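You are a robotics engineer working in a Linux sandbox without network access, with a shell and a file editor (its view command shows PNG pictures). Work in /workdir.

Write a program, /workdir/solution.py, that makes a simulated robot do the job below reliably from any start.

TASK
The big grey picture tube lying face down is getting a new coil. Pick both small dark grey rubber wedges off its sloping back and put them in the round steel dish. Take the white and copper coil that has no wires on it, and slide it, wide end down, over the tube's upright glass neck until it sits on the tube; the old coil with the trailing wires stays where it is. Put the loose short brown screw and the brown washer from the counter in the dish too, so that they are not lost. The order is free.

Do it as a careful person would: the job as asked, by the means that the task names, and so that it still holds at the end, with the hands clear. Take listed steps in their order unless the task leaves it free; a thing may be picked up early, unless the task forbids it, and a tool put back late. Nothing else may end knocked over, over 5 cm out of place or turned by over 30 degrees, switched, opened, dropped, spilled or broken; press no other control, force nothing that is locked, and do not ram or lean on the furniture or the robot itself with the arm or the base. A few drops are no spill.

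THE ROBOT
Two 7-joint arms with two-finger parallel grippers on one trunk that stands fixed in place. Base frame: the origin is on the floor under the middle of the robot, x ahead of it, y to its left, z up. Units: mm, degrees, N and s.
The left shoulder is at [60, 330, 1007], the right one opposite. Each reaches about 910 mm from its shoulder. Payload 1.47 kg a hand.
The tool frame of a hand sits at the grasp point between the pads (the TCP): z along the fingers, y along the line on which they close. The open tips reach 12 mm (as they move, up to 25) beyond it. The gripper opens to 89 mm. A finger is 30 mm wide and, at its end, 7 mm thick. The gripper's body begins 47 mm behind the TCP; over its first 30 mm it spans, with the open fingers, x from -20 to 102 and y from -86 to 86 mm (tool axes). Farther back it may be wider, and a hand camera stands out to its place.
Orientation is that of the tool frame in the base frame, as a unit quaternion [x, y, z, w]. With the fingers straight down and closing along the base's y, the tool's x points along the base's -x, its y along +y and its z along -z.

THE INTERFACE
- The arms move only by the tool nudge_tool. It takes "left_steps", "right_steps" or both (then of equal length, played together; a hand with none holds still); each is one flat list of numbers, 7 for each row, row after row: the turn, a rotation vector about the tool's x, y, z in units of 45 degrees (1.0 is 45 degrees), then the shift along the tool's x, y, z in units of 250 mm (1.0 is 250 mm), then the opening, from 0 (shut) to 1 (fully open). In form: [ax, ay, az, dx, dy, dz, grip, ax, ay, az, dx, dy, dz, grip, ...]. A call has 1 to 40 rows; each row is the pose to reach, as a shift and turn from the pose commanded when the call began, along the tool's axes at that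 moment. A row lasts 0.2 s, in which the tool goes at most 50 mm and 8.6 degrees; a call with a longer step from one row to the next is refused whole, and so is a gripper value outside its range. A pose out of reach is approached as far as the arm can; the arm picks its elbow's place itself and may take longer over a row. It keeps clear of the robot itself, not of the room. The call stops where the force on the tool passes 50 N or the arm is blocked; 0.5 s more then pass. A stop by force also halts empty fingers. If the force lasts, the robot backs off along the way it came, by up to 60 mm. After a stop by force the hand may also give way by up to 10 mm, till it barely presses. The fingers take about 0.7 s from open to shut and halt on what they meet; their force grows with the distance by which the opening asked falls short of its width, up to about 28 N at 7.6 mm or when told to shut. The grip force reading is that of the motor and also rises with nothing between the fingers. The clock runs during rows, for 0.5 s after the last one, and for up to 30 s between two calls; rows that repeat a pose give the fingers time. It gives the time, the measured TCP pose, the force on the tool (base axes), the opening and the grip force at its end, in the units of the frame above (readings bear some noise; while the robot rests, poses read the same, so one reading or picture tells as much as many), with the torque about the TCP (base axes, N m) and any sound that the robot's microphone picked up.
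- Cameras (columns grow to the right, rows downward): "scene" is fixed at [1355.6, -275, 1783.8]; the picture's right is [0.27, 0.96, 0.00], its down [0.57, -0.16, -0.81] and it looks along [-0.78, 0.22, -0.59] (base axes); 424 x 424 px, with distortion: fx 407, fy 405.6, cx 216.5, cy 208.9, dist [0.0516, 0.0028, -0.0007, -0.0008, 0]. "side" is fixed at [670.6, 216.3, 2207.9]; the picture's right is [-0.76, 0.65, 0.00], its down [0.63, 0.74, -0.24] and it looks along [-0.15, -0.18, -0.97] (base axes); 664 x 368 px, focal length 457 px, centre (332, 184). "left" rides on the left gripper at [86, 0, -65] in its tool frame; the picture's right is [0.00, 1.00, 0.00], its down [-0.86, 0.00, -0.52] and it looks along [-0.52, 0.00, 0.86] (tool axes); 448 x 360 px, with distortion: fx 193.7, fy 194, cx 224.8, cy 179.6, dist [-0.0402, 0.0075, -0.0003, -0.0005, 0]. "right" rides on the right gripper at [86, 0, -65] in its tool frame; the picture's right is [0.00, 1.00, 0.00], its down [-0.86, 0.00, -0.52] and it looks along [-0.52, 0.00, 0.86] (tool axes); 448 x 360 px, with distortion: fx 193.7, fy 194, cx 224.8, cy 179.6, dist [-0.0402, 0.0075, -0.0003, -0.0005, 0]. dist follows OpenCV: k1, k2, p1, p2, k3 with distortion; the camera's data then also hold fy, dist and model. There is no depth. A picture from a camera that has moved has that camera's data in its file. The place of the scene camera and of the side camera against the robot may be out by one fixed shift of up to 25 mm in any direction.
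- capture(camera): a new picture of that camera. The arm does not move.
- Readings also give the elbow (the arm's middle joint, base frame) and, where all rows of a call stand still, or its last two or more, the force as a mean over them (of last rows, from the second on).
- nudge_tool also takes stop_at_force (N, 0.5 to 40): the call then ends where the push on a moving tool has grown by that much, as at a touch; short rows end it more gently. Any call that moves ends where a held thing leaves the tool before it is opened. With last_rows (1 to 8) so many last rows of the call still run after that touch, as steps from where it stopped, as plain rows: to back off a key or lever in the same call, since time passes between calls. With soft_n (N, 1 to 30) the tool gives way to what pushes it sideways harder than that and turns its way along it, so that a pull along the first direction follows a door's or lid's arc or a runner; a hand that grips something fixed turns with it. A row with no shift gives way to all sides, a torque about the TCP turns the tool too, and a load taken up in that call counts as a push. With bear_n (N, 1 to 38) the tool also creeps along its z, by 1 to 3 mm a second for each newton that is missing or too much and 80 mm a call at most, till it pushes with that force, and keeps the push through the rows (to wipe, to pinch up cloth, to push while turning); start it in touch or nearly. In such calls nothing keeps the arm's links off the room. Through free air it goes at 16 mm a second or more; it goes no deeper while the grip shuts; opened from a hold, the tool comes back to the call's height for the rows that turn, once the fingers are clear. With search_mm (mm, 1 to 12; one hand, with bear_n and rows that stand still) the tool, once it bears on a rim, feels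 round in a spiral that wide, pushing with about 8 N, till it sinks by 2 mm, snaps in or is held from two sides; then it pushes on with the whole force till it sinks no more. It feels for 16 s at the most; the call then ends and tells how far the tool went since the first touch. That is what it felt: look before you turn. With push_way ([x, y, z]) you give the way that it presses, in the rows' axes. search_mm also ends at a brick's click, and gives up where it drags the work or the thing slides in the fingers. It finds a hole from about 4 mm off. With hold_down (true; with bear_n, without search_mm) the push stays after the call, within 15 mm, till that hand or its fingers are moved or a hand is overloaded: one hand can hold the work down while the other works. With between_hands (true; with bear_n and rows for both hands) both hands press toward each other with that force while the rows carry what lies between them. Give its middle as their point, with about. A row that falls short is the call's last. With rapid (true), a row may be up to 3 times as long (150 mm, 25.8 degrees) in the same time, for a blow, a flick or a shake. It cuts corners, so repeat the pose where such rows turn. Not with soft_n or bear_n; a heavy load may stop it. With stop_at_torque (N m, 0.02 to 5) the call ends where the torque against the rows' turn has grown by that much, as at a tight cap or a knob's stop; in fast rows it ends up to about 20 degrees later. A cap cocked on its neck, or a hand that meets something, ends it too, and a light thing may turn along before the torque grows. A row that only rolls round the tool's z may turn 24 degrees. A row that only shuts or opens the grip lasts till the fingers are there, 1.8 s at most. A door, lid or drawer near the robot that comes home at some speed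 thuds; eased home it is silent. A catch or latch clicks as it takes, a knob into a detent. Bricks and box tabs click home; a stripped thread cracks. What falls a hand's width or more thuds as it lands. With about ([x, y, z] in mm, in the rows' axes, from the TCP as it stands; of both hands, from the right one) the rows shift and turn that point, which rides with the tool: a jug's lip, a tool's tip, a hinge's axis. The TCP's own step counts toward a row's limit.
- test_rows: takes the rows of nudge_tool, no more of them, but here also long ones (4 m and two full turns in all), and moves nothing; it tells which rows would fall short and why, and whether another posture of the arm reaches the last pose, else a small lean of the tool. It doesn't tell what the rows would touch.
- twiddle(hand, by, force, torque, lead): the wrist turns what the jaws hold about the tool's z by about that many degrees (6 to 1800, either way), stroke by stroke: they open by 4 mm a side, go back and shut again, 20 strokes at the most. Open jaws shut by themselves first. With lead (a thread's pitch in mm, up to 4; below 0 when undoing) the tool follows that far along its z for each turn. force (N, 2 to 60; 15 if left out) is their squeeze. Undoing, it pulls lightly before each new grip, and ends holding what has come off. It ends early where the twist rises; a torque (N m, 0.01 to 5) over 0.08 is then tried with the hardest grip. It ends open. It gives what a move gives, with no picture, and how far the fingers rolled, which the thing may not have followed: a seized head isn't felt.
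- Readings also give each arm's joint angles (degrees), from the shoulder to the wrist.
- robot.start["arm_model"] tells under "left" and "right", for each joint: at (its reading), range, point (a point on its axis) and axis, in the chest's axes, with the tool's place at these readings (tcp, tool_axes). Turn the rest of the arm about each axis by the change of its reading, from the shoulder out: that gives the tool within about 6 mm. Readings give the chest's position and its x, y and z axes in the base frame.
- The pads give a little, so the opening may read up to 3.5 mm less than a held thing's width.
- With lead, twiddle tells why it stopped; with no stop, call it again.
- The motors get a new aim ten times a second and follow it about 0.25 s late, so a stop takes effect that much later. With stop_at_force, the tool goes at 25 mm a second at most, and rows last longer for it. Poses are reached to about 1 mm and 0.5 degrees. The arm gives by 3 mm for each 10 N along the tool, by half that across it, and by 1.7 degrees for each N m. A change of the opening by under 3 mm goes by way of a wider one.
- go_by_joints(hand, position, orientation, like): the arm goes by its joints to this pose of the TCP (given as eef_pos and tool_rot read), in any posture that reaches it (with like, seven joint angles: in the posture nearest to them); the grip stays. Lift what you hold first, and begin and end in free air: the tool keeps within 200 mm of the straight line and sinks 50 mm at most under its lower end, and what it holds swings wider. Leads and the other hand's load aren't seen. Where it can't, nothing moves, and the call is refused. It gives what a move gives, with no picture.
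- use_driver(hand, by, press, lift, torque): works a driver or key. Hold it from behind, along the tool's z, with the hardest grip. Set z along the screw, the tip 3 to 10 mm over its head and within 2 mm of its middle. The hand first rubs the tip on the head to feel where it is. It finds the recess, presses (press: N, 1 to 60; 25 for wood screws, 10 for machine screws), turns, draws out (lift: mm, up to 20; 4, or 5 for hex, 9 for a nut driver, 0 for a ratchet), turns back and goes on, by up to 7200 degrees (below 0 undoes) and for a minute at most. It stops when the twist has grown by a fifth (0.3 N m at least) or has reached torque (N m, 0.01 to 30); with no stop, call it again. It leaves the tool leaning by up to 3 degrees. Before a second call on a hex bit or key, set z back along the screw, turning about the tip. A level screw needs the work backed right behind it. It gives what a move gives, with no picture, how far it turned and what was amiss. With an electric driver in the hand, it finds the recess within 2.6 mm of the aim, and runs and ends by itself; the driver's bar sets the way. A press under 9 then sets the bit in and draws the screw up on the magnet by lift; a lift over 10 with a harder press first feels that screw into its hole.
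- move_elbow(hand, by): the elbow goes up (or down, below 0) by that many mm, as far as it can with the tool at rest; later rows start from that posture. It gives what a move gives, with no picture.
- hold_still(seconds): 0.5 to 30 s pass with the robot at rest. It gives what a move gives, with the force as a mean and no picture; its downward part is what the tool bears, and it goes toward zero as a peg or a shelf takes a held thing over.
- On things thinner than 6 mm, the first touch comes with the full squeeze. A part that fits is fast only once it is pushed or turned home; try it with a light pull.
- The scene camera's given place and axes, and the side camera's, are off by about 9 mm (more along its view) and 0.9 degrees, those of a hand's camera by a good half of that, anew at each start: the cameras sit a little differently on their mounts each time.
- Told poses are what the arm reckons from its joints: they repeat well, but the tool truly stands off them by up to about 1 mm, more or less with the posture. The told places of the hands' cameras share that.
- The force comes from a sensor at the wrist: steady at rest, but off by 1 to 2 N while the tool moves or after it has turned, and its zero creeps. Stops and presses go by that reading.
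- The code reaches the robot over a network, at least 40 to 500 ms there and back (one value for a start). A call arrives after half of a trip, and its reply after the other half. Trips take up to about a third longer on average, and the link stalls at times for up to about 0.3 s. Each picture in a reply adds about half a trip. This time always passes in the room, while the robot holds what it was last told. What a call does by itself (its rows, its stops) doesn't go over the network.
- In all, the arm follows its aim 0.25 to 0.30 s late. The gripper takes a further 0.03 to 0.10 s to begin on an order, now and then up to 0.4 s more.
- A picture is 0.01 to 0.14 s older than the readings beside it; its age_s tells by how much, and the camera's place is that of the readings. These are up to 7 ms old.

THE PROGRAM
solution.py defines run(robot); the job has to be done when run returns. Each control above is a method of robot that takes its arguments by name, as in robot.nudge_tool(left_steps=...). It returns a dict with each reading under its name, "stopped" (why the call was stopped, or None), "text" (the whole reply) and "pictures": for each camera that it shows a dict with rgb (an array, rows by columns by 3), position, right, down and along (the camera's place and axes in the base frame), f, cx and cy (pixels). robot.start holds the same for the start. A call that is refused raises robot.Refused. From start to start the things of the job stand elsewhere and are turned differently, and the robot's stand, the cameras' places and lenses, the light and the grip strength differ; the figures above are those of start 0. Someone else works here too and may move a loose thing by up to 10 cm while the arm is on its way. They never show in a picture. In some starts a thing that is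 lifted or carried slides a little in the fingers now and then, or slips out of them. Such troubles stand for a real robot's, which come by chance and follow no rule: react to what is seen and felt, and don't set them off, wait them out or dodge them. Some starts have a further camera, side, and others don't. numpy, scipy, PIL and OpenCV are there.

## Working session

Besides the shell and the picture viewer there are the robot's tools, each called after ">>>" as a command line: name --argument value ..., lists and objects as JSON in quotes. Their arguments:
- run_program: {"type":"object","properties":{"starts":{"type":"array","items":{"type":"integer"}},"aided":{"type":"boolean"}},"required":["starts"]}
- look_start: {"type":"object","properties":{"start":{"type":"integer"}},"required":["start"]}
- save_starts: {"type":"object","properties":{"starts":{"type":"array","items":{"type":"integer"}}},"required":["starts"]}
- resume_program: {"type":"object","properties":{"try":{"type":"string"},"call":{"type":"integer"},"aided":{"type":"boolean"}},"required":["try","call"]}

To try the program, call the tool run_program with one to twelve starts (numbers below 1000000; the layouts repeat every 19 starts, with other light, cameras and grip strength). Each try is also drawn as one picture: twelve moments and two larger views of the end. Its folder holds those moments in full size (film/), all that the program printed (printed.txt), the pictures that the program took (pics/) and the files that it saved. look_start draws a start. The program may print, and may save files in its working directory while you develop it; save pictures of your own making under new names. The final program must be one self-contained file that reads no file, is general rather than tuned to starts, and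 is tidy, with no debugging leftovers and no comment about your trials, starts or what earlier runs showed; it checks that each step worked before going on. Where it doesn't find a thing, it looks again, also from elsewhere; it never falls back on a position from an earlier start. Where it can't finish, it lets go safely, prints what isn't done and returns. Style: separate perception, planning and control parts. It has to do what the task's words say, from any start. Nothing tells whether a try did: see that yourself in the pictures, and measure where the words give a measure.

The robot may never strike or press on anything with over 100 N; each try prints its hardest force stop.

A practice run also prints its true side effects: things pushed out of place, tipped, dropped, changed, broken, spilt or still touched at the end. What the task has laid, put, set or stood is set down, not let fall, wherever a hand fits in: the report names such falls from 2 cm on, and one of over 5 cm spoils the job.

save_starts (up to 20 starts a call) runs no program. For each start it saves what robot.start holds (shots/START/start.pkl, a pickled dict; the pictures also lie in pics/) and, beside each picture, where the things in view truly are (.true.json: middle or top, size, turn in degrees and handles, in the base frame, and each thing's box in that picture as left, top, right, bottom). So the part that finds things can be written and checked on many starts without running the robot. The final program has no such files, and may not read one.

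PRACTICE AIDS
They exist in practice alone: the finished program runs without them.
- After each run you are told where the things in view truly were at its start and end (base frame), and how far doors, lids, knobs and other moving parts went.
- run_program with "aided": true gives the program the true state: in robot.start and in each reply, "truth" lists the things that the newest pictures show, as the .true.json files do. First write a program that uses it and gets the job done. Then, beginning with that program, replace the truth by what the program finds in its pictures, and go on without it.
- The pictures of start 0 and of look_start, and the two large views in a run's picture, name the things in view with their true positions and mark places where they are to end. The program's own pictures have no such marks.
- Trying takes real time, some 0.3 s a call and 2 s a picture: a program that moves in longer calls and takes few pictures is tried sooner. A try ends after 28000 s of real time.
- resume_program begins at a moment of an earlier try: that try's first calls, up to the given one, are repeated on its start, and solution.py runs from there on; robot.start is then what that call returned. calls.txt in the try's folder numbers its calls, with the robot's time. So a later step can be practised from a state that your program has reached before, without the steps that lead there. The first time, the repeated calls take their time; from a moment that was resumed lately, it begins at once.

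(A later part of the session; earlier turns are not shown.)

View /workdir/pics/a.png

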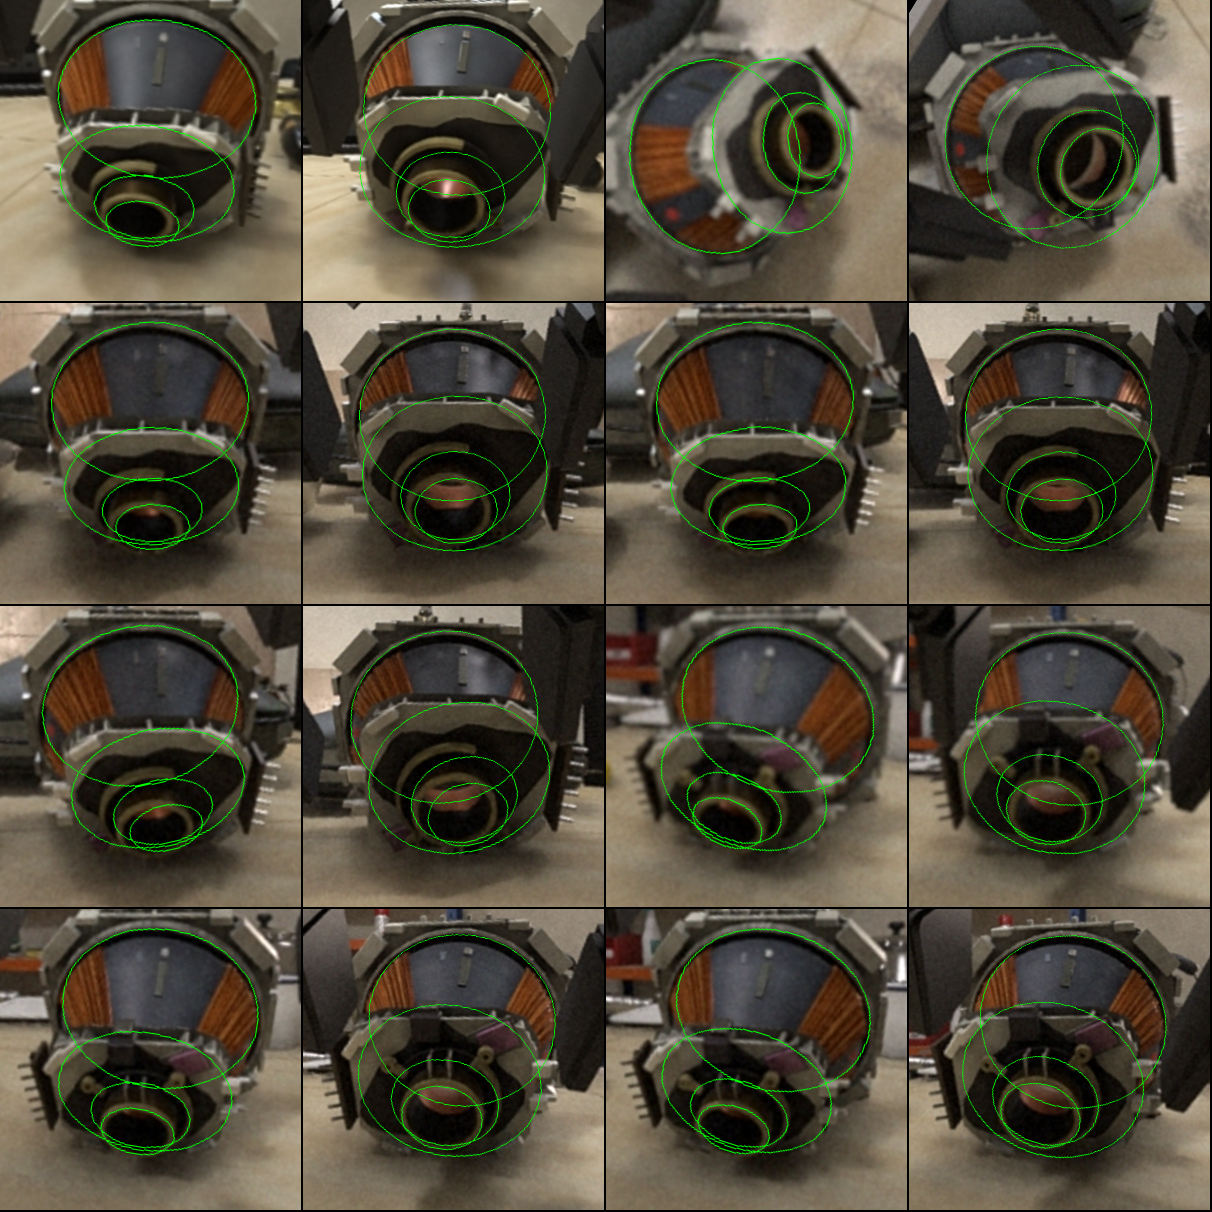

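```bash
cd /workdir && wc -l src/*.py && cat src/a_head.py src/b_view.py
```

```text
  190 src/a_head.py
  189 src/b_view.py
  111 src/c_find.py
  393 src/d_things.py
  407 src/e_plan.py
  121 src/f_arm.py
  443 src/g_job.py
 1854 total
"""Fit the spare deflection coil on a picture tube and clear the small parts into the dish.

The file has four parts: geometry, perception (what stands where, from the hand cameras),
planning (which hand, which grasp, which way) and control (moves, checks and retries).
Lengths are in mm, forces in N and angles in degrees, in the robot's base frame.
"""
import copy
import itertools
from dataclasses import dataclass, field, replace

import cv2
import numpy as np
from scipy import ndimage, optimize
from scipy.spatial.transform import Rotation

HANDS = ("left", "right")
SHOULDERS = {"left": np.array([60.0, 330.0, 1007.0]), "right": np.array([60.0, -330.0, 1007.0])}
UP = np.array([0.0, 0.0, 1.0])
FULL_OPENING = 89.0
WANTED = {"wedge": 2, "coil": 1, "brass": 2}  # in the order of the work
NAMES = {"wedge": "rubber wedge", "coil": "coil", "brass": "screw or washer"}

# Sizes of the things of the job; heights count from the thing's own foot.
DISH_RADIUS, DISH_RIM, DISH_FLOOR, DISH_ROOM = 74.0, 42.0, 14.0, 56.0
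COIL_RADIUS, COIL_MIDDLE, COIL_BOARD, COIL_TOP = 83.0, 55.0, 87.5, 109.5
WEDGE_LENGTH, WEDGE_WIDTH, WEDGE_HEIGHT = 42.0, 19.0, 13.0
WEDGE_BAND, WEDGE_BAND_HEIGHT = 11.0, 9.0  # the pale band, from the middle toward the thin end
AREA_SEEN = {"wedge": 1080.0, "brass": 450.0}  # from above, in square mm
NECK_HEIGHT, TUBE_SIZE = 332.0, (495.0, 405.0)
SEATED_DEPTH = 67.0  # of the collar's top under the neck's tip, once the coil sits on the tube
TUBE_PROFILE = np.array([(0, NECK_HEIGHT), (15, NECK_HEIGHT), (16, 240), (30, 200), (50, 168),
                         (70, 149), (150, 126), (200, 104), (245, 78), (300, 50)]).T

# Round marks as concentric edges: radius, sense (1 is brighter outside, 0 is either) and weight.
NECK_TIP = ((3.0, 1, 0.65), (6.5, -1, 0.35))
KNUCKLE_SCREW = ((3.25, -1, 0.5), (4.5, 1, 0.5))
COLLAR = ((15.0, 1, 0.6), (18.5, -1, 0.4))
DISH_RIM_EDGE = ((72.5, 1, 0.3), (73.5, 0, 0.35))
DISH_FLOOR_EDGE = ((62.0, 0, 0.35),)


def trace(*what):
    print(*[np.round(w, 2 if np.ndim(w) == 0 else 1) if isinstance(w, (float, np.floating, np.ndarray)) else w for w in what], file=open('trace.txt', 'a'))


# ======================================================================================
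# Geometry
# ======================================================================================

def unit(v):
    v = np.asarray(v, float)
    return v / np.linalg.norm(v, axis=-1, keepdims=True)


def turn(rotvec):
    return cv2.Rodrigues(np.asarray(rotvec, float))[0]


def turn_between(a, b):
    """Rotation vector, in the axes of a, that takes orientation a to b."""
    return Rotation.from_matrix(a.T @ b).as_rotvec()


def heading(azimuth):
    return np.array([np.cos(np.radians(azimuth)), np.sin(np.radians(azimuth)), 0.0])


def azimuth_of(v):
    return float(np.degrees(np.arctan2(v[1], v[0])))


def wrapped(angle, period=360.0):
    return (angle + period / 2) % period - period / 2


def at_height(point, z):
    return np.array([point[0], point[1], z], float)


def apart(a, b):
    """Horizontal distance."""
    return float(np.hypot(a[0] - b[0], a[1] - b[1]))


def within_reach(places):
    spans = [np.linalg.norm(places[..., :2] - at[:2], axis=-1) for at in SHOULDERS.values()]
    return np.min(spans, axis=0) < 880


def tool_axes(azimuth, tilt):
    """Fingers lean by tilt from straight down toward azimuth, close level, camera on top."""
    ahead, lean = heading(azimuth), np.radians(tilt)
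    z = np.sin(lean) * ahead - np.cos(lean) * UP
    x = np.cos(lean) * ahead + np.sin(lean) * UP
    return np.column_stack([x, np.cross(z, x), z])


def leaning(azimuth, angle):
    """The turn that raises the side of an upright thing that faces an azimuth by an angle."""
    return turn(np.radians(angle) * np.cross(heading(azimuth), UP))


def tip_reach(opening):
    """How far the finger tips stand beyond the TCP; they swing on 55 mm links."""
    swing = 35.5 - (FULL_OPENING - opening) / 2
    return float(np.sqrt(55.0 ** 2 - swing ** 2) - 30.0)


def tip_drop(opening, tilt):
    """How far the lowest corner of the fingers lies under the TCP."""
    lean = np.radians(tilt)
    return tip_reach(opening) * np.cos(lean) + 15.0 * abs(np.sin(lean))


@dataclass(frozen=True)
class Pose:
    """A place of the TCP, with the tool turned as in tool_axes and then banked about its heading."""
    p: np.ndarray
    azimuth: float
    tilt: float
    bank: float = 0.0

    @classmethod
    def of(cls, p, R):
        """The pose that has given axes; a bank too small to be meant is left out."""
        _, across, along = R.T
        ahead, bank = unit(np.cross(UP, across)), -np.degrees(np.arcsin(across[2]))
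        tilt = np.degrees(np.arctan2(along @ ahead, along @ np.cross(ahead, across)))
        return cls(p, azimuth_of(ahead), tilt, bank * (abs(bank) > 2.0))

    @property
    def angles(self):
        return np.array([self.azimuth, self.tilt, self.bank])

    @property
    def R(self):
        level = tool_axes(self.azimuth, self.tilt)
        return turn(np.radians(self.bank) * heading(self.azimuth)) @ level if self.bank else level

    def shifted(self, by):
        return replace(self, p=self.p + by)

    def toward(self, other, share):
        return Pose(self.p + share * (other.p - self.p),
                    *(self.angles + share * (other.angles - self.angles)))

    def turned(self, pivot, R):
        return Pose.of(pivot + R @ (self.p - pivot), R @ self.R)

    def steps_to(self, other, length, angle):
        """How far another pose is, counted in steps of at most this length and angle."""
        swing = np.hypot(other.azimuth - self.azimuth,
                         abs(other.tilt - self.tilt) + abs(other.bank - self.bank))
        return max(np.linalg.norm(other.p - self.p) / length, swing / angle, 1e-6)


def spaced(route, length, angle, eased=False):
    """Poses along a route after its first, in equal steps or gathering and losing speed."""
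    steps = np.cumsum([0.0] + [a.steps_to(b, length, angle) for a, b in zip(route, route[1:])])
    shares = np.linspace(0, 1, 1 + int(np.ceil(steps[-1] * (1.5 if eased else 1.0))))[1:]
    shares = shares ** 2 * (3 - 2 * shares) if eased else shares
    places = np.interp(shares * steps[-1], steps, np.arange(len(route)))
    legs = np.minimum(places.astype(int), len(route) - 2)
    return [route[leg].toward(route[leg + 1], place - leg) for leg, place in zip(legs, places)]


class Grid:
    """A level raster: rows run along the base's x, columns along its y."""

    def __init__(self, low, high, cell):
        self.low, self.cell = np.asarray(low, float)[:2], cell
        self.shape = tuple(np.ceil((np.asarray(high)[:2] - self.low) / cell).astype(int) + 1)
        self.xy = self.low + cell * np.stack(np.indices(self.shape), -1)

    @classmethod
    def around(cls, point, reach, cell):
        return cls(np.asarray(point)[:2] - reach, np.asarray(point)[:2] + reach, cell)

    def points(self, z):
        return np.dstack([self.xy, np.broadcast_to(z, self.shape)])

    def place(self, index):
        return self.low + self.cell * np.asarray(index, float)

    def index(self, points):
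        index = np.round((np.asarray(points)[..., :2] - self.low) / self.cell).astype(int)
        return tuple(np.moveaxis(np.clip(index, 0, np.array(self.shape) - 1), -1, 0))

    def distance_from(self, point):
        return np.linalg.norm(self.xy - np.asarray(point)[:2], axis=-1)


# ======================================================================================
# Perception
# ======================================================================================

CAMERA_AT = np.array([86.0, 0.0, -65.0])  # in the tool frame
CAMERA_AXES = np.array([[0.0, 1.0, 0.0], [-0.856, 0.0, -0.517], [-0.517, 0.0, 0.856]]).T
KNUCKLES = np.array([[15.0, -9.4, -23.1], [15.0, 10.15, -23.1]])  # screws on the shut fingers


class View:
    """A hand camera's picture, with the camera's place corrected for how it is mounted."""

    def __init__(self, hand, picture, opening):
        self.hand, self.opening = hand, opening
        self.rgb = np.ascontiguousarray(picture["rgb"])
        self.focal = np.array([picture["f"], picture.get("fy", picture["f"])])
        self.centre = np.array([picture["cx"], picture["cy"]])
        self.dist = np.asarray(picture.get("dist", np.zeros(5)), float)
        axes = np.column_stack([picture[k] for k in ("right", "down", "along")])
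        self.told_p = np.asarray(picture["position"], float)
        self.told_R = Rotation.from_matrix(axes).as_matrix()
        self.set_mount(np.zeros(6))
        self.set_tint(np.ones(3))

    def corrected(self, mount):
        """The camera's place and axes, given a shift and a turn in its own axes."""
        return self.told_p + self.told_R @ mount[:3], self.told_R @ turn(mount[3:])

    def set_mount(self, mount):
        self.p, self.R = self.corrected(mount)
        self._mask_hand(margin=4.0 if np.any(mount) else 11.0)

    def set_tint(self, tint):
        """Tones are logs of brightness, redness and yellowness; the lit counter has about 0, 0, 0."""
        r, g, b = np.log(self.rgb / np.asarray(tint) + 8.0).transpose(2, 0, 1)
        light, red, yellow = (r + g) / 2, r - g, (r + g) / 2 - b
        counter_hue = (np.abs(red) < 0.06) & (np.abs(yellow) < 0.1)
        level = np.percentile(light[counter_hue] if counter_hue.sum() > 2000 else light, 75)
        self.tones = np.dstack([light - level, red, yellow]).astype(np.float32)

    def project(self, points):
        local = (np.asarray(points, float) - self.p) @ self.R
        flat = np.clip(local[..., :2] / np.maximum(local[..., 2:], 1.0), -2.0, 2.0)
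        x, y = flat[..., 0], flat[..., 1]
        k1, k2, p1, p2, k3 = self.dist
        r2 = x * x + y * y
        radial = 1 + r2 * (k1 + r2 * (k2 + r2 * k3))
        bent = np.stack([x * radial + 2 * p1 * x * y + p2 * (r2 + 2 * x * x),
                         y * radial + 2 * p2 * x * y + p1 * (r2 + 2 * y * y)], -1)
        return np.where(local[..., 2:] > 1.0, bent * self.focal + self.centre, -1e3)

    def local_rays(self, pixels):
        flat = (np.asarray(pixels, float).reshape(-1, 1, 2) - self.centre) / self.focal
        flat = cv2.undistortPoints(flat, np.eye(3), self.dist)[:, 0]
        return unit(np.column_stack([flat, np.ones(len(flat))]))

    def sample(self, points, image=None):
        """The tones seen at a raster of points, and which of the points are in view."""
        uv = self.project(points).astype(np.float32)
        image = self.tones if image is None else image
        values = cv2.remap(image, uv[..., 0], uv[..., 1], cv2.INTER_CUBIC,
                           borderMode=cv2.BORDER_REPLICATE)
        return values, cv2.remap(self.clear, uv[..., 0], uv[..., 1], cv2.INTER_NEAREST) > 0

    def slide_to(self, point, z):
        """The point at height z that lies on the same line of sight."""
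        return self.p + (point - self.p) * (z - self.p[2]) / (point[2] - self.p[2])

    def of_the_hand(self):
        """The same picture, placed in the frame of the tool's y, z and x."""
        view = copy.copy(self)
        view.p, view.R = np.roll(CAMERA_AT, -1), np.roll(CAMERA_AXES, -1, axis=0)
        view.clear = np.ones_like(self.clear)
        return view

    def in_frame(self, origin, axes):
        """The same picture, placed in another frame."""
        view = copy.copy(self)
        view.p, view.R = (self.p - origin) @ axes, axes.T @ self.R
        return view

    def past(self, solids):
        """The same picture, less what some convex solids, each given by its corners, cover."""
        view = copy.copy(self)
        view.clear = self.clear.copy()
        for corners in solids:
            pixels = self.project(corners[(corners - self.p) @ self.R[:, 2] > 1.0])
            if len(pixels):
                cv2.fillConvexPoly(view.clear, cv2.convexHull(np.round(pixels).astype(np.int32)), 0)
        return view

    def _mask_hand(self, margin):
        """Mark as clear the pixels that the fingers, their links and the gripper's body leave free."""
        half, tip = self.opening / 2, tip_reach(self.opening)
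        parts = [[(x, y, z) for x in (-22, 22) for y in (-52, 52) for z in (-50, -68)]]
        for side in (-1, 1):
            parts.append([(x, side * (half + y), tip + z) for x in (-15, 15)
                          for y, z in ((0, 0), (7, 0), (0, -42), (13, -42))])
            parts.append([(x, side * y, z) for x in (-15, 15) for y, z in
                          ((half + 3, tip - 38), (half + 32, tip - 50), (12, -62), (58, -68))])
        to_base = self.told_R @ CAMERA_AXES.T
        self.clear = np.pad(np.ones(np.array(self.rgb.shape[:2]) - 2, np.uint8), 1)
        mask = self.past([(np.array(corners) - CAMERA_AT) @ to_base.T + self.told_p for corners in parts]).clear
        self.clear = (ndimage.distance_transform_edt(mask) > margin).astype(np.uint8)


def match_features(views):
    """Features seen in two views: the views' numbers and the lines of sight, in camera axes."""
    sift, matcher = cv2.SIFT_create(contrastThreshold=0.015), cv2.BFMatcher()
    features = {}
    for number, view in enumerate(views):
        keys, descriptors = sift.detectAndCompute(cv2.cvtColor(view.rgb, cv2.COLOR_RGB2GRAY),
                                                  view.clear)
        if len(keys) > 2:
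            features[number] = view.local_rays(np.array([key.pt for key in keys]) - 0.25), descriptors
    matches = [((i, j), (features[i][0][best.queryIdx], features[j][0][best.trainIdx]))
               for i, j in itertools.combinations(features, 2)
               for best, second in matcher.knnMatch(features[i][1], features[j][1], k=2)
               if best.distance < 0.78 * second.distance]
    return np.array([numbers for numbers, _ in matches]), np.array([rays for _, rays in matches])


def cross_rays(p, a, q, b):
    """Where rays a from p and b from q pass each other: points, miss (pixels), and validity."""
    normal, base = np.cross(a, b), unit(q - p)
    sine = np.maximum(np.linalg.norm(normal, axis=1), 1e-6)
    s = np.sum(np.cross(q - p, b) * normal, axis=1) / sine ** 2
    t = np.sum(np.cross(q - p, a) * normal, axis=1) / sine ** 2
    spread = np.hypot(np.linalg.norm(np.cross(base, a), axis=1),
                      np.linalg.norm(np.cross(base, b), axis=1))
    miss = 200.0 * np.sum(normal * base, axis=1) / spread
    valid = (s > 80) & (t > 80) & (s < 1500) & (sine > 0.12)
    return (p + s[:, None] * a + q + t[:, None] * b) / 2, miss, valid


def sight_knuckles(views):
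    """Lines of sight (in camera axes) to the two knuckle screws of one shut hand; or None."""
    views, middle = [view.of_the_hand() for view in views], np.roll(KNUCKLES.mean(0), -1)
    grid = Grid.around(middle, 28, 0.3)
    scores = match_round(views, KNUCKLE_SCREW, grid, middle[2])
    first, _ = peak(scores, grid)
    second, _ = peak(scores * (np.abs(grid.distance_from(first) - 19.5) < 4), grid)
    screws, fits = zip(*(fit_round(views, KNUCKLE_SCREW, at_height(place, middle[2]), 1.5, 9, 0.2)
                         for place in sorted((first, second), key=lambda place: place[0])))
    return unit(np.array(screws) - views[0].p) @ views[0].R if min(fits) > 0.5 else None


def calibrate(views):
    """Find how each camera sits on its hand, and how each view departs from its told pose.

    Lines of sight to the same feature have to meet, and those to the knuckles to hit them.
    Corrects the views; returns the mounts and the features' places.
    """
    numbers, rays = match_features(views)
    knuckles = {hand: sight_knuckles([view for view in views if view.hand == hand]) for hand in HANDS}
    spreads = np.array([[5.0] * 3 + [0.008] * 3] * len(HANDS) + [[0.7] * 3 + [0.0013] * 3] * len(views))

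    def corrections(x):
        """The mounts, and for each view its mount with its own departure."""
        shifts = x.reshape(-1, 6) * spreads
        mounts = dict(zip(HANDS, shifts))
        return mounts, [mounts[view.hand] + own for view, own in zip(views, shifts[len(HANDS):])]

    def crossings(x):
        at, axes = map(np.array, zip(*map(View.corrected, views, corrections(x)[1])))
        sights = np.einsum("nkij,nkj->kni", axes[numbers], rays)
        return cross_rays(at[numbers[:, 0]], sights[0], at[numbers[:, 1]], sights[1])

    def misfits(x, use, tolerance):
        miss = crossings(x)[1][use]
        parts = [miss / np.sqrt(1 + np.abs(miss) / tolerance) / 0.3, x]
        for hand, mount in corrections(x)[0].items():
            if knuckles[hand] is not None:
                sights = unit(((KNUCKLES - CAMERA_AT) @ CAMERA_AXES - mount[:3]) @ turn(mount[3:]))
                parts.append(np.ravel(sights - knuckles[hand]) / 0.001)
        return np.concatenate(parts)

    x = optimize.least_squares(misfits, np.zeros(spreads.size), args=([], 1.0)).x
    for gate in (8.0, 3.0, 1.5):
        _, miss, valid = crossings(x)
        x = optimize.least_squares(misfits, x, args=(valid & (np.abs(miss) < gate), gate / 4),
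                                   ftol=1e-4).x
    mounts, own_mounts = corrections(x)
    for view, mount in zip(views, own_mounts):
        view.set_mount(mount)
    points, miss, valid = crossings(x)
    return mounts, points[valid & (np.abs(miss) < 0.8)]
```

```bash
cd /workdir && cat src/c_find.py
```

```text
def counter_height(points):
    """The counter is the level on which most features within arm's height lie."""
    z = points[(points[:, 2] > 500) & (points[:, 2] < 1200), 2]
    level = z[np.argmax((np.abs(z[:, None] - z) < 3.0).sum(1))]
    return float(np.median(z[np.abs(z - level) < 5.0]))


def counter_tint(views, points):
    """The colour that the counter, the commonest bright surface, has in one camera."""
    colours = np.concatenate([c[seen] for c, seen in
                              (v.sample(points, v.rgb.astype(np.float32)) for v in views)])
    bright = colours[colours.sum(1) > np.median(colours.sum(1))]
    return np.median(bright / bright.mean(1, keepdims=True), axis=0)


def blur(image, sigma):
    return cv2.GaussianBlur(np.asarray(image, np.float32), (0, 0), sigma)


def disc(radius):
    size = 2 * int(round(radius)) + 1
    return cv2.getStructuringElement(cv2.MORPH_ELLIPSE, (size, size))


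def mosaic(views, points):
    """The median of the tones that the views show at a raster of points; NaN where none does."""
    layers = []
    for view in views:
        tones, seen = view.sample(points)
        layers.append(np.where(seen[..., None], tones, np.nan))
    layers = np.sort(layers, axis=0)
    count = np.maximum(np.isfinite(layers).sum(0, keepdims=True), 1)
    middle = [np.take_along_axis(layers, k, 0)[0] for k in ((count - 1) // 2, count // 2)]
    return (middle[0] + middle[1]) / 2


def blobs(mask, grid):
    """The cells of each connected patch of a mask, as places, largest patch first."""
    labels, count = ndimage.label(mask)
    return sorted((grid.xy[labels == k] for k in range(1, count + 1)), key=len, reverse=True)


def steps_seen(view, grid, z, faint=0.04):
    """Brightness steps at height z, as complex numbers of size up to 1, and how sharp the view is."""
    points = grid.points(z)
    light, seen = view.sample(points, view.tones[..., 0])
    pixel = np.linalg.norm(points[grid.shape[0] // 2, grid.shape[1] // 2] - view.p) / view.focal[0]
    along_x, along_y = np.gradient(blur(light, max(0.7, 0.4 * pixel / grid.cell)))
    step = (along_x + 1j * along_y) * np.float32(max(1.0, pixel / grid.cell))
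    return step / np.hypot(np.abs(step), faint), seen / np.float32(pixel)


def edge_field(views, grid, z):
    """The steps averaged over the views: as they are, and squared so that either sense counts.

    The third raster tells how well each cell is in view.
    """
    steps, weights = map(np.array, zip(*(steps_seen(view, grid, z) for view in views)))
    weights = weights / np.maximum(weights.sum(0), 0.5 * weights.sum(0).max() + 1e-9)
    return (weights * steps).sum(0), (weights * steps ** 2).sum(0), weights.sum(0)


def correlate(field_, kernel):
    return sum(cv2.filter2D(part(field_).astype(np.float32), -1, part(kernel).astype(np.float32),
                            borderType=cv2.BORDER_CONSTANT) for part in (np.real, np.imag))


def offsets(reach, cell):
    """Complex offsets x + iy of the cells of a kernel."""
    line = cell * np.arange(-np.ceil(reach / cell), np.ceil(reach / cell) + 1)
    return line[:, None] + 1j * line


def peak(score, grid):
    """The place of the highest score, finer than a cell, and that score."""
    index = np.array(np.unravel_index(np.argmax(score), score.shape))
    padded, shift = np.pad(score, 1, mode="edge"), []
    for step in np.eye(2, dtype=int):
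        low, top, high = (padded[tuple(index + 1 + k * step)] for k in (-1, 0, 1))
        shift.append(0.5 * (high - low) / max(2 * top - low - high, 1e-9))
    return grid.place(index + shift), float(score.max())


def match_round(views, edges, grid, z, least_seen=1.0):
    """For each cell, how well the views show a level round mark about it at height z.

    Hidden parts of the mark do not count against it while a share of least_seen is in view.
    """
    signed, either, seen = edge_field(views, grid, z)
    at, score = offsets(edges[-1][0] + 2 * grid.cell, grid.cell), 0.0
    outward = np.exp(1j * np.angle(at))
    for radius, sense, weight in edges:
        ring = np.exp(-0.5 * ((np.abs(at) - radius) / (0.7 * grid.cell)) ** 2)
        ring /= ring.sum()
        match = (sense * correlate(signed, ring * outward) if sense else
                 correlate(either, ring * outward ** 2))
        score += weight * match / (np.maximum(correlate(seen, ring), least_seen) if least_seen < 1 else 1)
    return score


def fit_round(views, edges, guess, reach, rise, cell):
    """The centre of a round mark within reach of a guess and rise of its height, and its score."""
    fits = []
    for z in guess[2] + np.arange(-rise, rise + 0.1, 1.5):
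        centre = np.mean([view.slide_to(guess, z) for view in views], axis=0)
        grid = Grid.around(centre, reach + edges[-1][0] + 3 * cell, cell)
        place, score = peak(match_round(views, edges, grid, z) * (grid.distance_from(centre) < reach), grid)
        fits.append((at_height(place, z), score))
    return max(fits, key=lambda fit: fit[1])
```

```bash
cd /workdir && cat src/d_things.py
```

```text
DISH_GRID = Grid.around((0, 0), 66, 1.0)  # about the dish's middle


@dataclass
class Thing:
    kind: str             # "brass" (the screw or the washer), "wedge" or "coil"
    foot: np.ndarray      # the middle of its underside
    azimuth: float = 0.0  # of a wedge, from the thick end to the thin one
    slope: float = 0.0    # of its underside, upward in that direction
    score: float = 0.0

    @property
    def axes(self):
        return leaning(self.azimuth, self.slope)

    @property
    def fallen(self):
        return self.kind == "coil" and self.slope != 0.0

    @property
    def middle(self):
        return self.foot + self.axes[:, 2] * (COIL_MIDDLE if self.kind == "coil" else 0.0)


@dataclass
class Scene:
    """What stands where on the counter; rasters are on grid and count from the counter up."""
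    grid: Grid
    counter: float
    neck: np.ndarray = None   # its tip
    tube: np.ndarray = None   # raster of the tube's back
    clutter: np.ndarray = None  # raster of what is no part of the job
    extent: np.ndarray = None  # mask of the counter
    dish: np.ndarray = None   # the middle of its foot
    things: list = field(default_factory=list)  # loose things of the job outside the dish
    stored: dict = field(default_factory=lambda: {kind: [] for kind in AREA_SEEN})  # the area of each thing in the dish
    contents: dict = field(default_factory=dict)  # where they lie, as masks on DISH_GRID
    drops: list = field(default_factory=list)  # kind and place of each thing that left a hand
    fitted: list = field(default_factory=list)  # the coil, once it sits on the tube

    def ground(self, grid):
        """The height of the tube's back or of the counter under each cell of a grid."""
        cells = ((grid.xy - self.grid.low) / self.grid.cell).astype(np.float32)
        return self.counter + cv2.remap(self.tube, cells[..., 1], cells[..., 0], cv2.INTER_LINEAR)

    def is_open(self, places):
        """Whether small things at some places would lie in reach, and in no dish, coil or clutter."""
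        cells = self.grid.index(places)
        free = self.extent[cells] & (self.clutter[cells] < 30) & within_reach(places)
        for middle in [self.dish] + [coil.middle for coil in self.of_kind("coil") + self.fitted]:
            free &= np.linalg.norm(places[..., :2] - middle[:2], axis=-1) > DISH_RADIUS
        return free

    def solids(self):
        """The corners of the big things that may hide a small one: the tube, the dish and the coil."""
        ring = np.array([heading(azimuth) for azimuth in range(0, 360, 15)])
        back = self.grid.points(self.counter + self.tube)[(self.tube > 0) & (self.tube < 150)][::7]
        dish = np.vstack([64 * ring, (DISH_RADIUS + 2) * ring + DISH_RIM * UP])
        coil = np.vstack([COIL_RADIUS * ring + 17 * UP, 57 * ring + 95 * UP])
        return [back, self.dish + dish] + [own.foot + coil @ own.axes.T for own in self.of_kind("coil")]

    def of_kind(self, kind):
        return [thing for thing in self.things if thing.kind == kind]


def find_tube(views, grid, counter):
    """The tip of the neck and the raster of the tube's back, or None."""
    light, _, yellow = mosaic(views, grid.points(counter + 50.0)).transpose(2, 0, 1)
    dark = ((light < -0.3) & (yellow < -0.1)).astype(np.uint8)
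    dark = cv2.morphologyEx(dark, cv2.MORPH_CLOSE, disc(18 / grid.cell))
    dark = cv2.morphologyEx(dark, cv2.MORPH_OPEN, disc(90 / grid.cell))
    for cells in blobs(dark, grid)[:2]:
        middle, size, angle = cv2.minAreaRect(cells.astype(np.float32))
        tip, _ = fit_round(views, NECK_TIP, at_height(middle, counter + NECK_HEIGHT), 45, 7.5, 1.0)
        tip, score = fit_round(views, NECK_TIP, tip, 4, 6, 0.5)
        if score > 0.55:
            along = np.abs((grid.xy - tip[:2]) @ heading(angle + 90 * (size[1] > size[0]))[:2])
            across = np.sqrt(np.maximum(grid.distance_from(tip) ** 2 - along ** 2, 0.0))
            back = np.interp(grid.distance_from(tip), *TUBE_PROFILE)
            back = np.minimum(back, np.interp(across, (140, 200), (NECK_HEIGHT, 85)))
            inside = (along < TUBE_SIZE[0] / 2) & (across < TUBE_SIZE[1] / 2)
            return at_height(tip, (tip[2] + counter + NECK_HEIGHT) / 2), np.float32(back * inside)
    return None


def find_coil(views, scene, near, reach):
    """The upright coil on the counter: a collar's ring, over copper where the sides are in view."""
    grid, z = Grid.around(near, reach + COIL_RADIUS, 2.0), scene.counter + COIL_TOP
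    allowed = (grid.distance_from(near) < reach) & (scene.ground(grid) == scene.counter) & within_reach(grid.xy)
    if len(views) > 1:
        light, red, _ = mosaic(views, grid.points(scene.counter + 30.0)).transpose(2, 0, 1)
        allowed &= blur((red > 0.2) & (light < -0.2), 35 / grid.cell) > 0.02
    top, _ = peak(match_round(views, COLLAR, grid, z) * allowed, grid)
    top, score = fit_round(views, COLLAR, at_height(top, z), 4, 0, 0.7)
    trace("coil", top, score)
    return [Thing("coil", at_height(top, scene.counter))] if score > 0.45 and allowed.any() else []


def coil_section():
    """The coil in section, by height and radius: 0 air, 1 plastic, 2 cone, 3 lining, 4 collar."""
    height, radius = np.indices((110, 80))
    outer = np.interp(height, (17, 18, 72, 73, 86, 87, 109), (72, 65, 37, 47, 47, 28, 19))
    inner = np.interp(height, (0, 40, 78), (58, 36, 15))
    parts = np.choose(np.digitize(height, (18, 73, 87)), (1, 2, 1, 4))
    parts[(radius < inner + 4) & (height > 2) & (height < 73)] = 3
    return np.uint8(parts * ((radius >= inner) & (radius < outer)))


COIL_SECTION = coil_section()
# For each colour (plain, shaded, white, dark grey, copper), the log odds of each of these parts.
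PART_ODDS = np.array([(0, -0.3, -2.9, -2.1, -1.1), (0, 0.6, 0.0, -0.3, 1.5), (0, 1.8, -0.5, -1.0, 1.0),
                      (0, 1.0, 3.5, 0.0, 1.5), (0, 0.5, 3.5, 4.0, 1.0)])
COPPER = 4


def colours_seen(view, points):
    """Which of those colours a view shows at a raster of points, and which points are in view."""
    tones, seen = view.sample(points)
    light, red, yellow = tones.transpose(2, 0, 1)
    copper, grey = (red > 0.22) & (yellow > 0.75 * red), yellow < -0.13
    return np.select([copper, grey & (light < -0.55), grey, light < -0.7], [COPPER, 3, 2, 1]), seen


def coil_misfit(views, scene, near, cell):
    """A function that tells how badly a coil (middle, azimuth, slope) explains the colours at a place."""
    at, depths, lines, odds = offsets(125, cell), np.arange(-110, 111, cell / 2), [], []
    for view in views:
        along = unit(near - view.p)
        aside = unit(np.cross(along, view.R[:, 1]))
        points = near + at.real[..., None] * aside + at.imag[..., None] * np.cross(along, aside)
        colours, seen = colours_seen(view, points)
        _, free = view.past(scene.solids()).sample(points)
        use = (free | seen & (colours == COPPER)) & (np.abs(at) < 125)
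        lines.append(points[use, None] + depths[:, None] * unit(points[use, None] - view.p))
        odds.append(PART_ODDS[colours[use]])
    lines, odds = np.float32(np.concatenate(lines)), np.concatenate(odds)

    def misfit(x):
        local, rows = (lines - np.float32(x[:3])) @ np.float32(leaning(*x[3:])), np.arange(len(lines))
        parts = cv2.remap(COIL_SECTION, np.hypot(local[..., 0], local[..., 1]),
                          local[..., 2] + COIL_MIDDLE, cv2.INTER_NEAREST)
        return -odds[rows, parts[rows, np.argmax(parts > 0, axis=1)]].mean()

    return misfit


def fit_coil(views, scene):
    """The coil, whether upright, leaning or on its side, as a model fitted where most copper shows."""
    def descend(misfit, x, step):
        simplex = np.vstack([x, x + step * np.eye(len(x))])
        return optimize.minimize(misfit, x, method="Nelder-Mead",
                                 options={"initial_simplex": simplex, "maxfev": 150})

    grid = scene.grid
    points = grid.points(scene.ground(grid) + 70.0)
    copper = sum(seen & (colours == COPPER) for colours, seen in (colours_seen(view, points) for view in views))
    near, amount = peak(blur(copper, 30 / grid.cell) * within_reach(grid.xy), grid)
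    trace("copper", near, amount)
    if amount < 0.9:
        return []
    near = points[grid.index(near)]
    rough = coil_misfit(views, scene, near, 14.0)
    fit = min((descend(rough, np.array([*near, azimuth, slope]), 25.0)
               for azimuth in range(0, 360, 45) for slope in (45, 110)), key=lambda fit: fit.fun)
    fine = coil_misfit(views, scene, fit.x[:3], 6.0)
    fit = descend(fine, descend(fine, fit.x, 10.0).x, 4.0)
    trace("fallen", fit.x, fit.fun)
    middle, axis = fit.x[:3] + 3.0 * UP, leaning(*fit.x[3:])[:, 2]
    slope = float(np.degrees(np.arccos(axis[2])))
    if fit.fun > -0.3 or not within_reach(middle):
        return []
    return [Thing("coil", middle - COIL_MIDDLE * axis, azimuth_of(-axis), slope) if slope > 9.0 else
            Thing("coil", at_height(middle, scene.counter))]


def find_fallen_coil(view, coil):
    """A coil that leans or lies, placed more exactly by the ring of its collar."""
    top, score = fit_round([view.in_frame(coil.foot, coil.axes)], COLLAR, COIL_TOP * UP, 20, 7.5, 0.6)
    trace("fallen again", top - COIL_TOP * UP, score)
    return [replace(coil, foot=coil.foot + coil.axes @ (top - COIL_TOP * UP))] if score > 0.4 else []


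def find_fitted_coil(views, scene):
    """The coil, if its collar rings the neck at the depth at which it sits on the tube."""
    top, score = fit_round(views, COLLAR, scene.neck - SEATED_DEPTH * UP, 6, 6, 0.8)
    trace("fitted", top - scene.neck, score)
    return [Thing("coil", top - COIL_TOP * UP, score=score)] if score > 0.3 else []


def find_dish(views, scene, near, reach):
    """The middle of the dish's foot, or None."""
    grid = Grid.around(near, reach + DISH_RADIUS + 10, 2.5)
    allowed = (grid.distance_from(near) < reach) & (scene.ground(grid) == scene.counter)
    for coil in scene.of_kind("coil"):
        allowed &= grid.distance_from(coil.foot) > COIL_RADIUS + 40
    scores = (match_round(views, DISH_RIM_EDGE, grid, scene.counter + DISH_RIM, 0.65) +
              match_round(views, DISH_FLOOR_EDGE, grid, scene.counter + DISH_FLOOR - 2, 0.65))
    middle, score = peak(scores * allowed, grid)
    trace("dish", middle, score)
    return at_height(middle, scene.counter) if score > 0.33 else None


def dark_spots(views, scene, near, reach):
    """Small dark things that lie by themselves on the counter, plainest first.

    Gives each one's foot, length, width and azimuth, and whether it is brown.
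    """
    grid = Grid.around(near, reach + 45, 1.5)
    solids = scene.solids()
    tones = mosaic([view.past(solids) for view in views], grid.points(scene.counter + 3.0))
    hidden = np.isnan(tones[..., 0])
    light, red, yellow = np.nan_to_num(tones).transpose(2, 0, 1)
    blue = blur(light - yellow - 0.5 * hidden, 1.0)
    around = cv2.morphologyEx(blue, cv2.MORPH_CLOSE, disc(18 / grid.cell))
    dark = ndimage.binary_fill_holes((around - blue > 0.5) & ~hidden).astype(np.uint8)
    counter = (light > -0.9) & (np.abs(red) < 0.1) & (np.abs(yellow) < 0.25)
    spots = []
    for cells in blobs(cv2.morphologyEx(dark, cv2.MORPH_OPEN, disc(3)), grid):
        middle, (_, size, angle) = cells.mean(0), cv2.minAreaRect(cells.astype(np.float32))
        if not (170 < len(cells) * grid.cell ** 2 < 1400 and apart(middle, near) < reach
                and scene.is_open(middle) and scene.tube[scene.grid.index(middle)] == 0):
            continue
        distance, edge = grid.distance_from(middle), max(max(size) / 2 + 6, 22)
        inside, outside = distance < 9, (distance > edge) & (distance < edge + 10)
        brown = np.mean((yellow + red)[inside]) - np.median((yellow + red)[outside])
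        trace("spot", middle, len(cells) * grid.cell ** 2, np.array(size), brown, counter[outside].mean())
        spots.append((counter[outside].mean(), at_height(middle, scene.counter), max(size), min(size),
                      angle + 90 * (size[1] > size[0]), brown > 0.27))
    return [spot[1:] for spot in sorted(spots, key=lambda spot: -spot[0]) if spot[0] > 0.5]


def find_brass(views, scene, near, reach):
    """The screw and the washer: small, dark and brown."""
    return [Thing("brass", foot) for foot, length, _, _, brown in dark_spots(views, scene, near, reach)
            if brown and length < 40]


def wedge_kernels(azimuth, cell):
    """Templates about the middle of a wedge's pale band: the band's edges, and the outline."""
    way = np.exp(1j * np.radians(azimuth))
    at = offsets(WEDGE_LENGTH, cell) / way
    along, across = at.real, np.abs(at.imag)

    def line(distance, span):
        weights = np.exp(-0.5 * (distance / max(0.7 * cell, 1.0)) ** 2) * span
        return weights / weights.sum()

    within, beyond = across < 8, (across > 13) & (across < 22)
    band = sum(sense * (line(along + 3.5 * sense, within) - 0.7 * line(along + 3.5 * sense, beyond))
               for sense in (-1, 1)) * way / 2
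    thick_end = -WEDGE_BAND - WEDGE_LENGTH / 2
    sides = line(across - WEDGE_WIDTH / 2, (along > thick_end) & (along < 6))
    return band, (0.3 * line(along - thick_end, within) - 0.7 * sides) * way ** 2


def match_wedge(views, grid, z, azimuths):
    """For each cell, how well a wedge's band would lie there, and at which azimuth."""
    signed, either, _ = edge_field(views, grid, z)
    scores = []
    for azimuth in azimuths:
        band, outline = wedge_kernels(azimuth, grid.cell)
        scores.append(np.sqrt(np.maximum(correlate(signed, band), 0) *
                              np.maximum(correlate(either, outline), 0)))
    return np.max(scores, axis=0), np.asarray(azimuths)[np.argmax(scores, axis=0)]


def has_wedge_colours(tones, grid, middle, azimuth):
    """A wedge's band is paler and yellower than its body, which is plain and darker than the counter."""
    at = (grid.xy - middle[:2]) @ [1, 1j] / np.exp(1j * np.radians(azimuth))
    band, body = (tones[(np.abs(at.real - along) < length / 2) & (np.abs(at.imag) < 6)]
                  for along, length in ((WEDGE_BAND, 5), (-5, 16)))
    if not len(band) or not len(body):
        return False
    paler, _, yellower = np.median(band, axis=0) - np.median(body, axis=0)
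    low, level, high = np.percentile(body[:, 0], (25, 50, 75))
    return 0.25 < paler < 1.0 and yellower > 0.07 and high - low < 0.32 and level < -0.5


def fit_wedge(views, scene, band, azimuth):
    """A wedge's place and direction, given roughly where its band lies."""
    grid, fits = Grid.around(band, WEDGE_LENGTH + 6, 1.0), []
    ground = scene.ground(grid)
    for rise in (-5.0, -2.5, 0.0, 2.5, 5.0) if len(views) > 1 else (0.0,):
        scores, azimuths = match_wedge(views, grid, ground + WEDGE_BAND_HEIGHT + rise,
                                       azimuth + np.arange(-12.0, 13.0, 3.0))
        place, score = peak(scores * (grid.distance_from(band) < 7), grid)
        fits.append((score - 0.004 * abs(rise), azimuths[grid.index(place)], place))
    score, azimuth, band = max(fits, key=lambda fit: fit[0])
    way = heading(azimuth)[:2]
    middle = band - WEDGE_BAND * way
    low, level, high = (ground[grid.index(middle + k * way)] for k in (-15, 0, 15))
    return Thing("wedge", at_height(middle, level), wrapped(azimuth),
                 float(np.degrees(np.arctan2(high - low, 30.0))), score)


def find_wedges(views, scene, near, reach):
    """Wedges on the tube's back or on the counter, best first."""
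    grid = Grid.around(near, reach + WEDGE_LENGTH, 1.7)
    z = scene.ground(grid) + WEDGE_BAND_HEIGHT
    scores, azimuths = match_wedge(views, grid, z, np.arange(0.0, 360.0, 12.0))
    scores *= (grid.distance_from(near) < reach) & scene.is_open(grid.xy)
    tones, found = mosaic(views, grid.points(z)), []
    for _ in range(24):
        band, score = peak(scores, grid)
        if score < 0.25:
            break
        wedge = fit_wedge(views, scene, band, azimuths[grid.index(band)])
        is_wedge = wedge.score > 0.42 and has_wedge_colours(tones, grid, wedge.foot, wedge.azimuth)
        trace("wedge", wedge.foot, wedge.azimuth, wedge.score) if is_wedge else None
        found += [wedge] * bool(is_wedge)
        scores[grid.distance_from(band) < (WEDGE_WIDTH if is_wedge else 12)] = 0.0
    found.sort(key=lambda wedge: -wedge.score)
    return found + [wedge for wedge in find_tumbled_wedges(views, scene, near, reach)
                    if all(apart(wedge.foot, other.foot) > 25 for other in found)]


def find_tumbled_wedges(views, scene, near, reach):
    """Wedges that show no band: dark bars of a wedge's size, close to where one was dropped."""
    places = [place for kind, place in scene.drops if kind == "wedge"]
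    return [Thing("wedge", foot, azimuth) for foot, length, width, azimuth, brown
            in (dark_spots(views, scene, near, reach) if places else [])
            if not brown and 32 < length < 54 and width < 30
            and min(apart(foot, place) for place in places) < 250]


FINDERS = {"wedge": find_wedges, "brass": find_brass, "coil": find_coil}


def dish_contents(view, dish):
    """Masks of the rubber and of the brass in the dish: what departs from its smooth floor."""
    tones, seen = view.sample(DISH_GRID.points(DISH_FLOOR + 2.0) + dish)
    tones, (x, y) = blur(tones, 1.2), DISH_GRID.xy.transpose(2, 0, 1) / 54.0
    floor = seen & (np.hypot(x, y) < 1.0)
    basis = np.dstack([x ** i * y ** j for i in range(4) for j in range(4 - i)])
    bare = floor & (tones[..., 0] > cv2.morphologyEx(tones[..., 0], cv2.MORPH_CLOSE, disc(16)) - 0.1)
    for _ in range(5):
        smooth = basis @ np.linalg.lstsq(basis[bare], tones[bare], rcond=None)[0]
        lighter, redder, yellower = (tones - smooth).transpose(2, 0, 1)
        departure = np.maximum(-lighter, 1.3 * np.abs(yellower))
        bare = floor & (cv2.dilate(np.uint8(departure > 0.12), disc(2)) == 0)

    def solid(mask):
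        mask = cv2.morphologyEx(np.uint8(mask & floor), cv2.MORPH_OPEN, disc(1))
        mask = ndimage.binary_fill_holes(cv2.morphologyEx(mask, cv2.MORPH_CLOSE, disc(3)))
        return cv2.morphologyEx(np.uint8(mask), cv2.MORPH_OPEN, disc(6))

    brass = solid(yellower + redder > 0.18)
    rubber = cv2.morphologyEx(np.uint8(departure > 0.17), cv2.MORPH_CLOSE, disc(4)) > 0
    return {"wedge": solid(rubber & (cv2.dilate(brass, disc(4)) == 0)) > 0, "brass": brass > 0}


def edge_heights(views, grid, counter):
    """For each cell, the height at which the views' edges agree best, and how well they do."""
    levels, agreement = np.arange(0.0, 250.0, 5.0), []
    for level in levels:
        steps, weights = map(np.array, zip(*(steps_seen(view, grid, counter + level) for view in views)))
        steps, count = steps * (weights > 0), (weights > 0).sum(0)
        pairs = np.abs(steps.sum(0)) ** 2 - (np.abs(steps) ** 2).sum(0)
        agreement.append(blur(pairs / np.maximum(count * (count - 1), 6), 2.0))
    return levels[np.argmax(agreement, axis=0)], np.max(agreement, axis=0)


def covered_cells(views, grid, counter):
    """Where hardly a view shows the plain counter; joints and scratches are too thin to count."""
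    plain, count = 0, 0
    for view in views:
        tones, seen = view.sample(grid.points(counter))
        light, red, yellow = blur(tones, 1.0).transpose(2, 0, 1)
        smooth = blur(np.abs(steps_seen(view, grid, counter)[0]), 2.0) < 0.4
        plain += seen & smooth & (light > -0.6) & (np.abs(red) < 0.06) & (np.abs(yellow) < 0.1)
        count += seen
    return plain < 0.3 * count


def map_counter(views, scene):
    """Fill in how far the counter goes and how high the clutter on it stands."""
    grid = scene.grid
    height, agreement = edge_heights(views, grid, scene.counter)
    known = scene.tube > 0
    for foot in [scene.dish] + [coil.foot for coil in scene.of_kind("coil")]:
        known |= grid.distance_from(foot) < DISH_RADIUS
    sure = [cells for cells in blobs(agreement > 0.33, grid) if len(cells) > 120]
    cells = np.int32((np.concatenate(sure + [grid.xy[known]]) - grid.low)[:, ::-1] / grid.cell)
    scene.extent = cv2.fillConvexPoly(np.zeros(grid.shape, np.uint8), cv2.convexHull(cells), 1) > 0
    covered = covered_cells(views, grid, scene.counter) & scene.extent
    covered &= ndimage.distance_transform_edt(~known) * grid.cell > 35
    covered = cv2.morphologyEx(np.uint8(covered), cv2.MORPH_OPEN, disc(24 / grid.cell))
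    height = cv2.medianBlur(np.uint8(height * (agreement > 0.24) * covered), 5)
    height = cv2.dilate(height, disc(12 / grid.cell)) * covered
    labels, _ = ndimage.label(height)
    scene.clutter = np.float32(height * (np.bincount(labels.ravel())[labels] * grid.cell ** 2 > 900))
```

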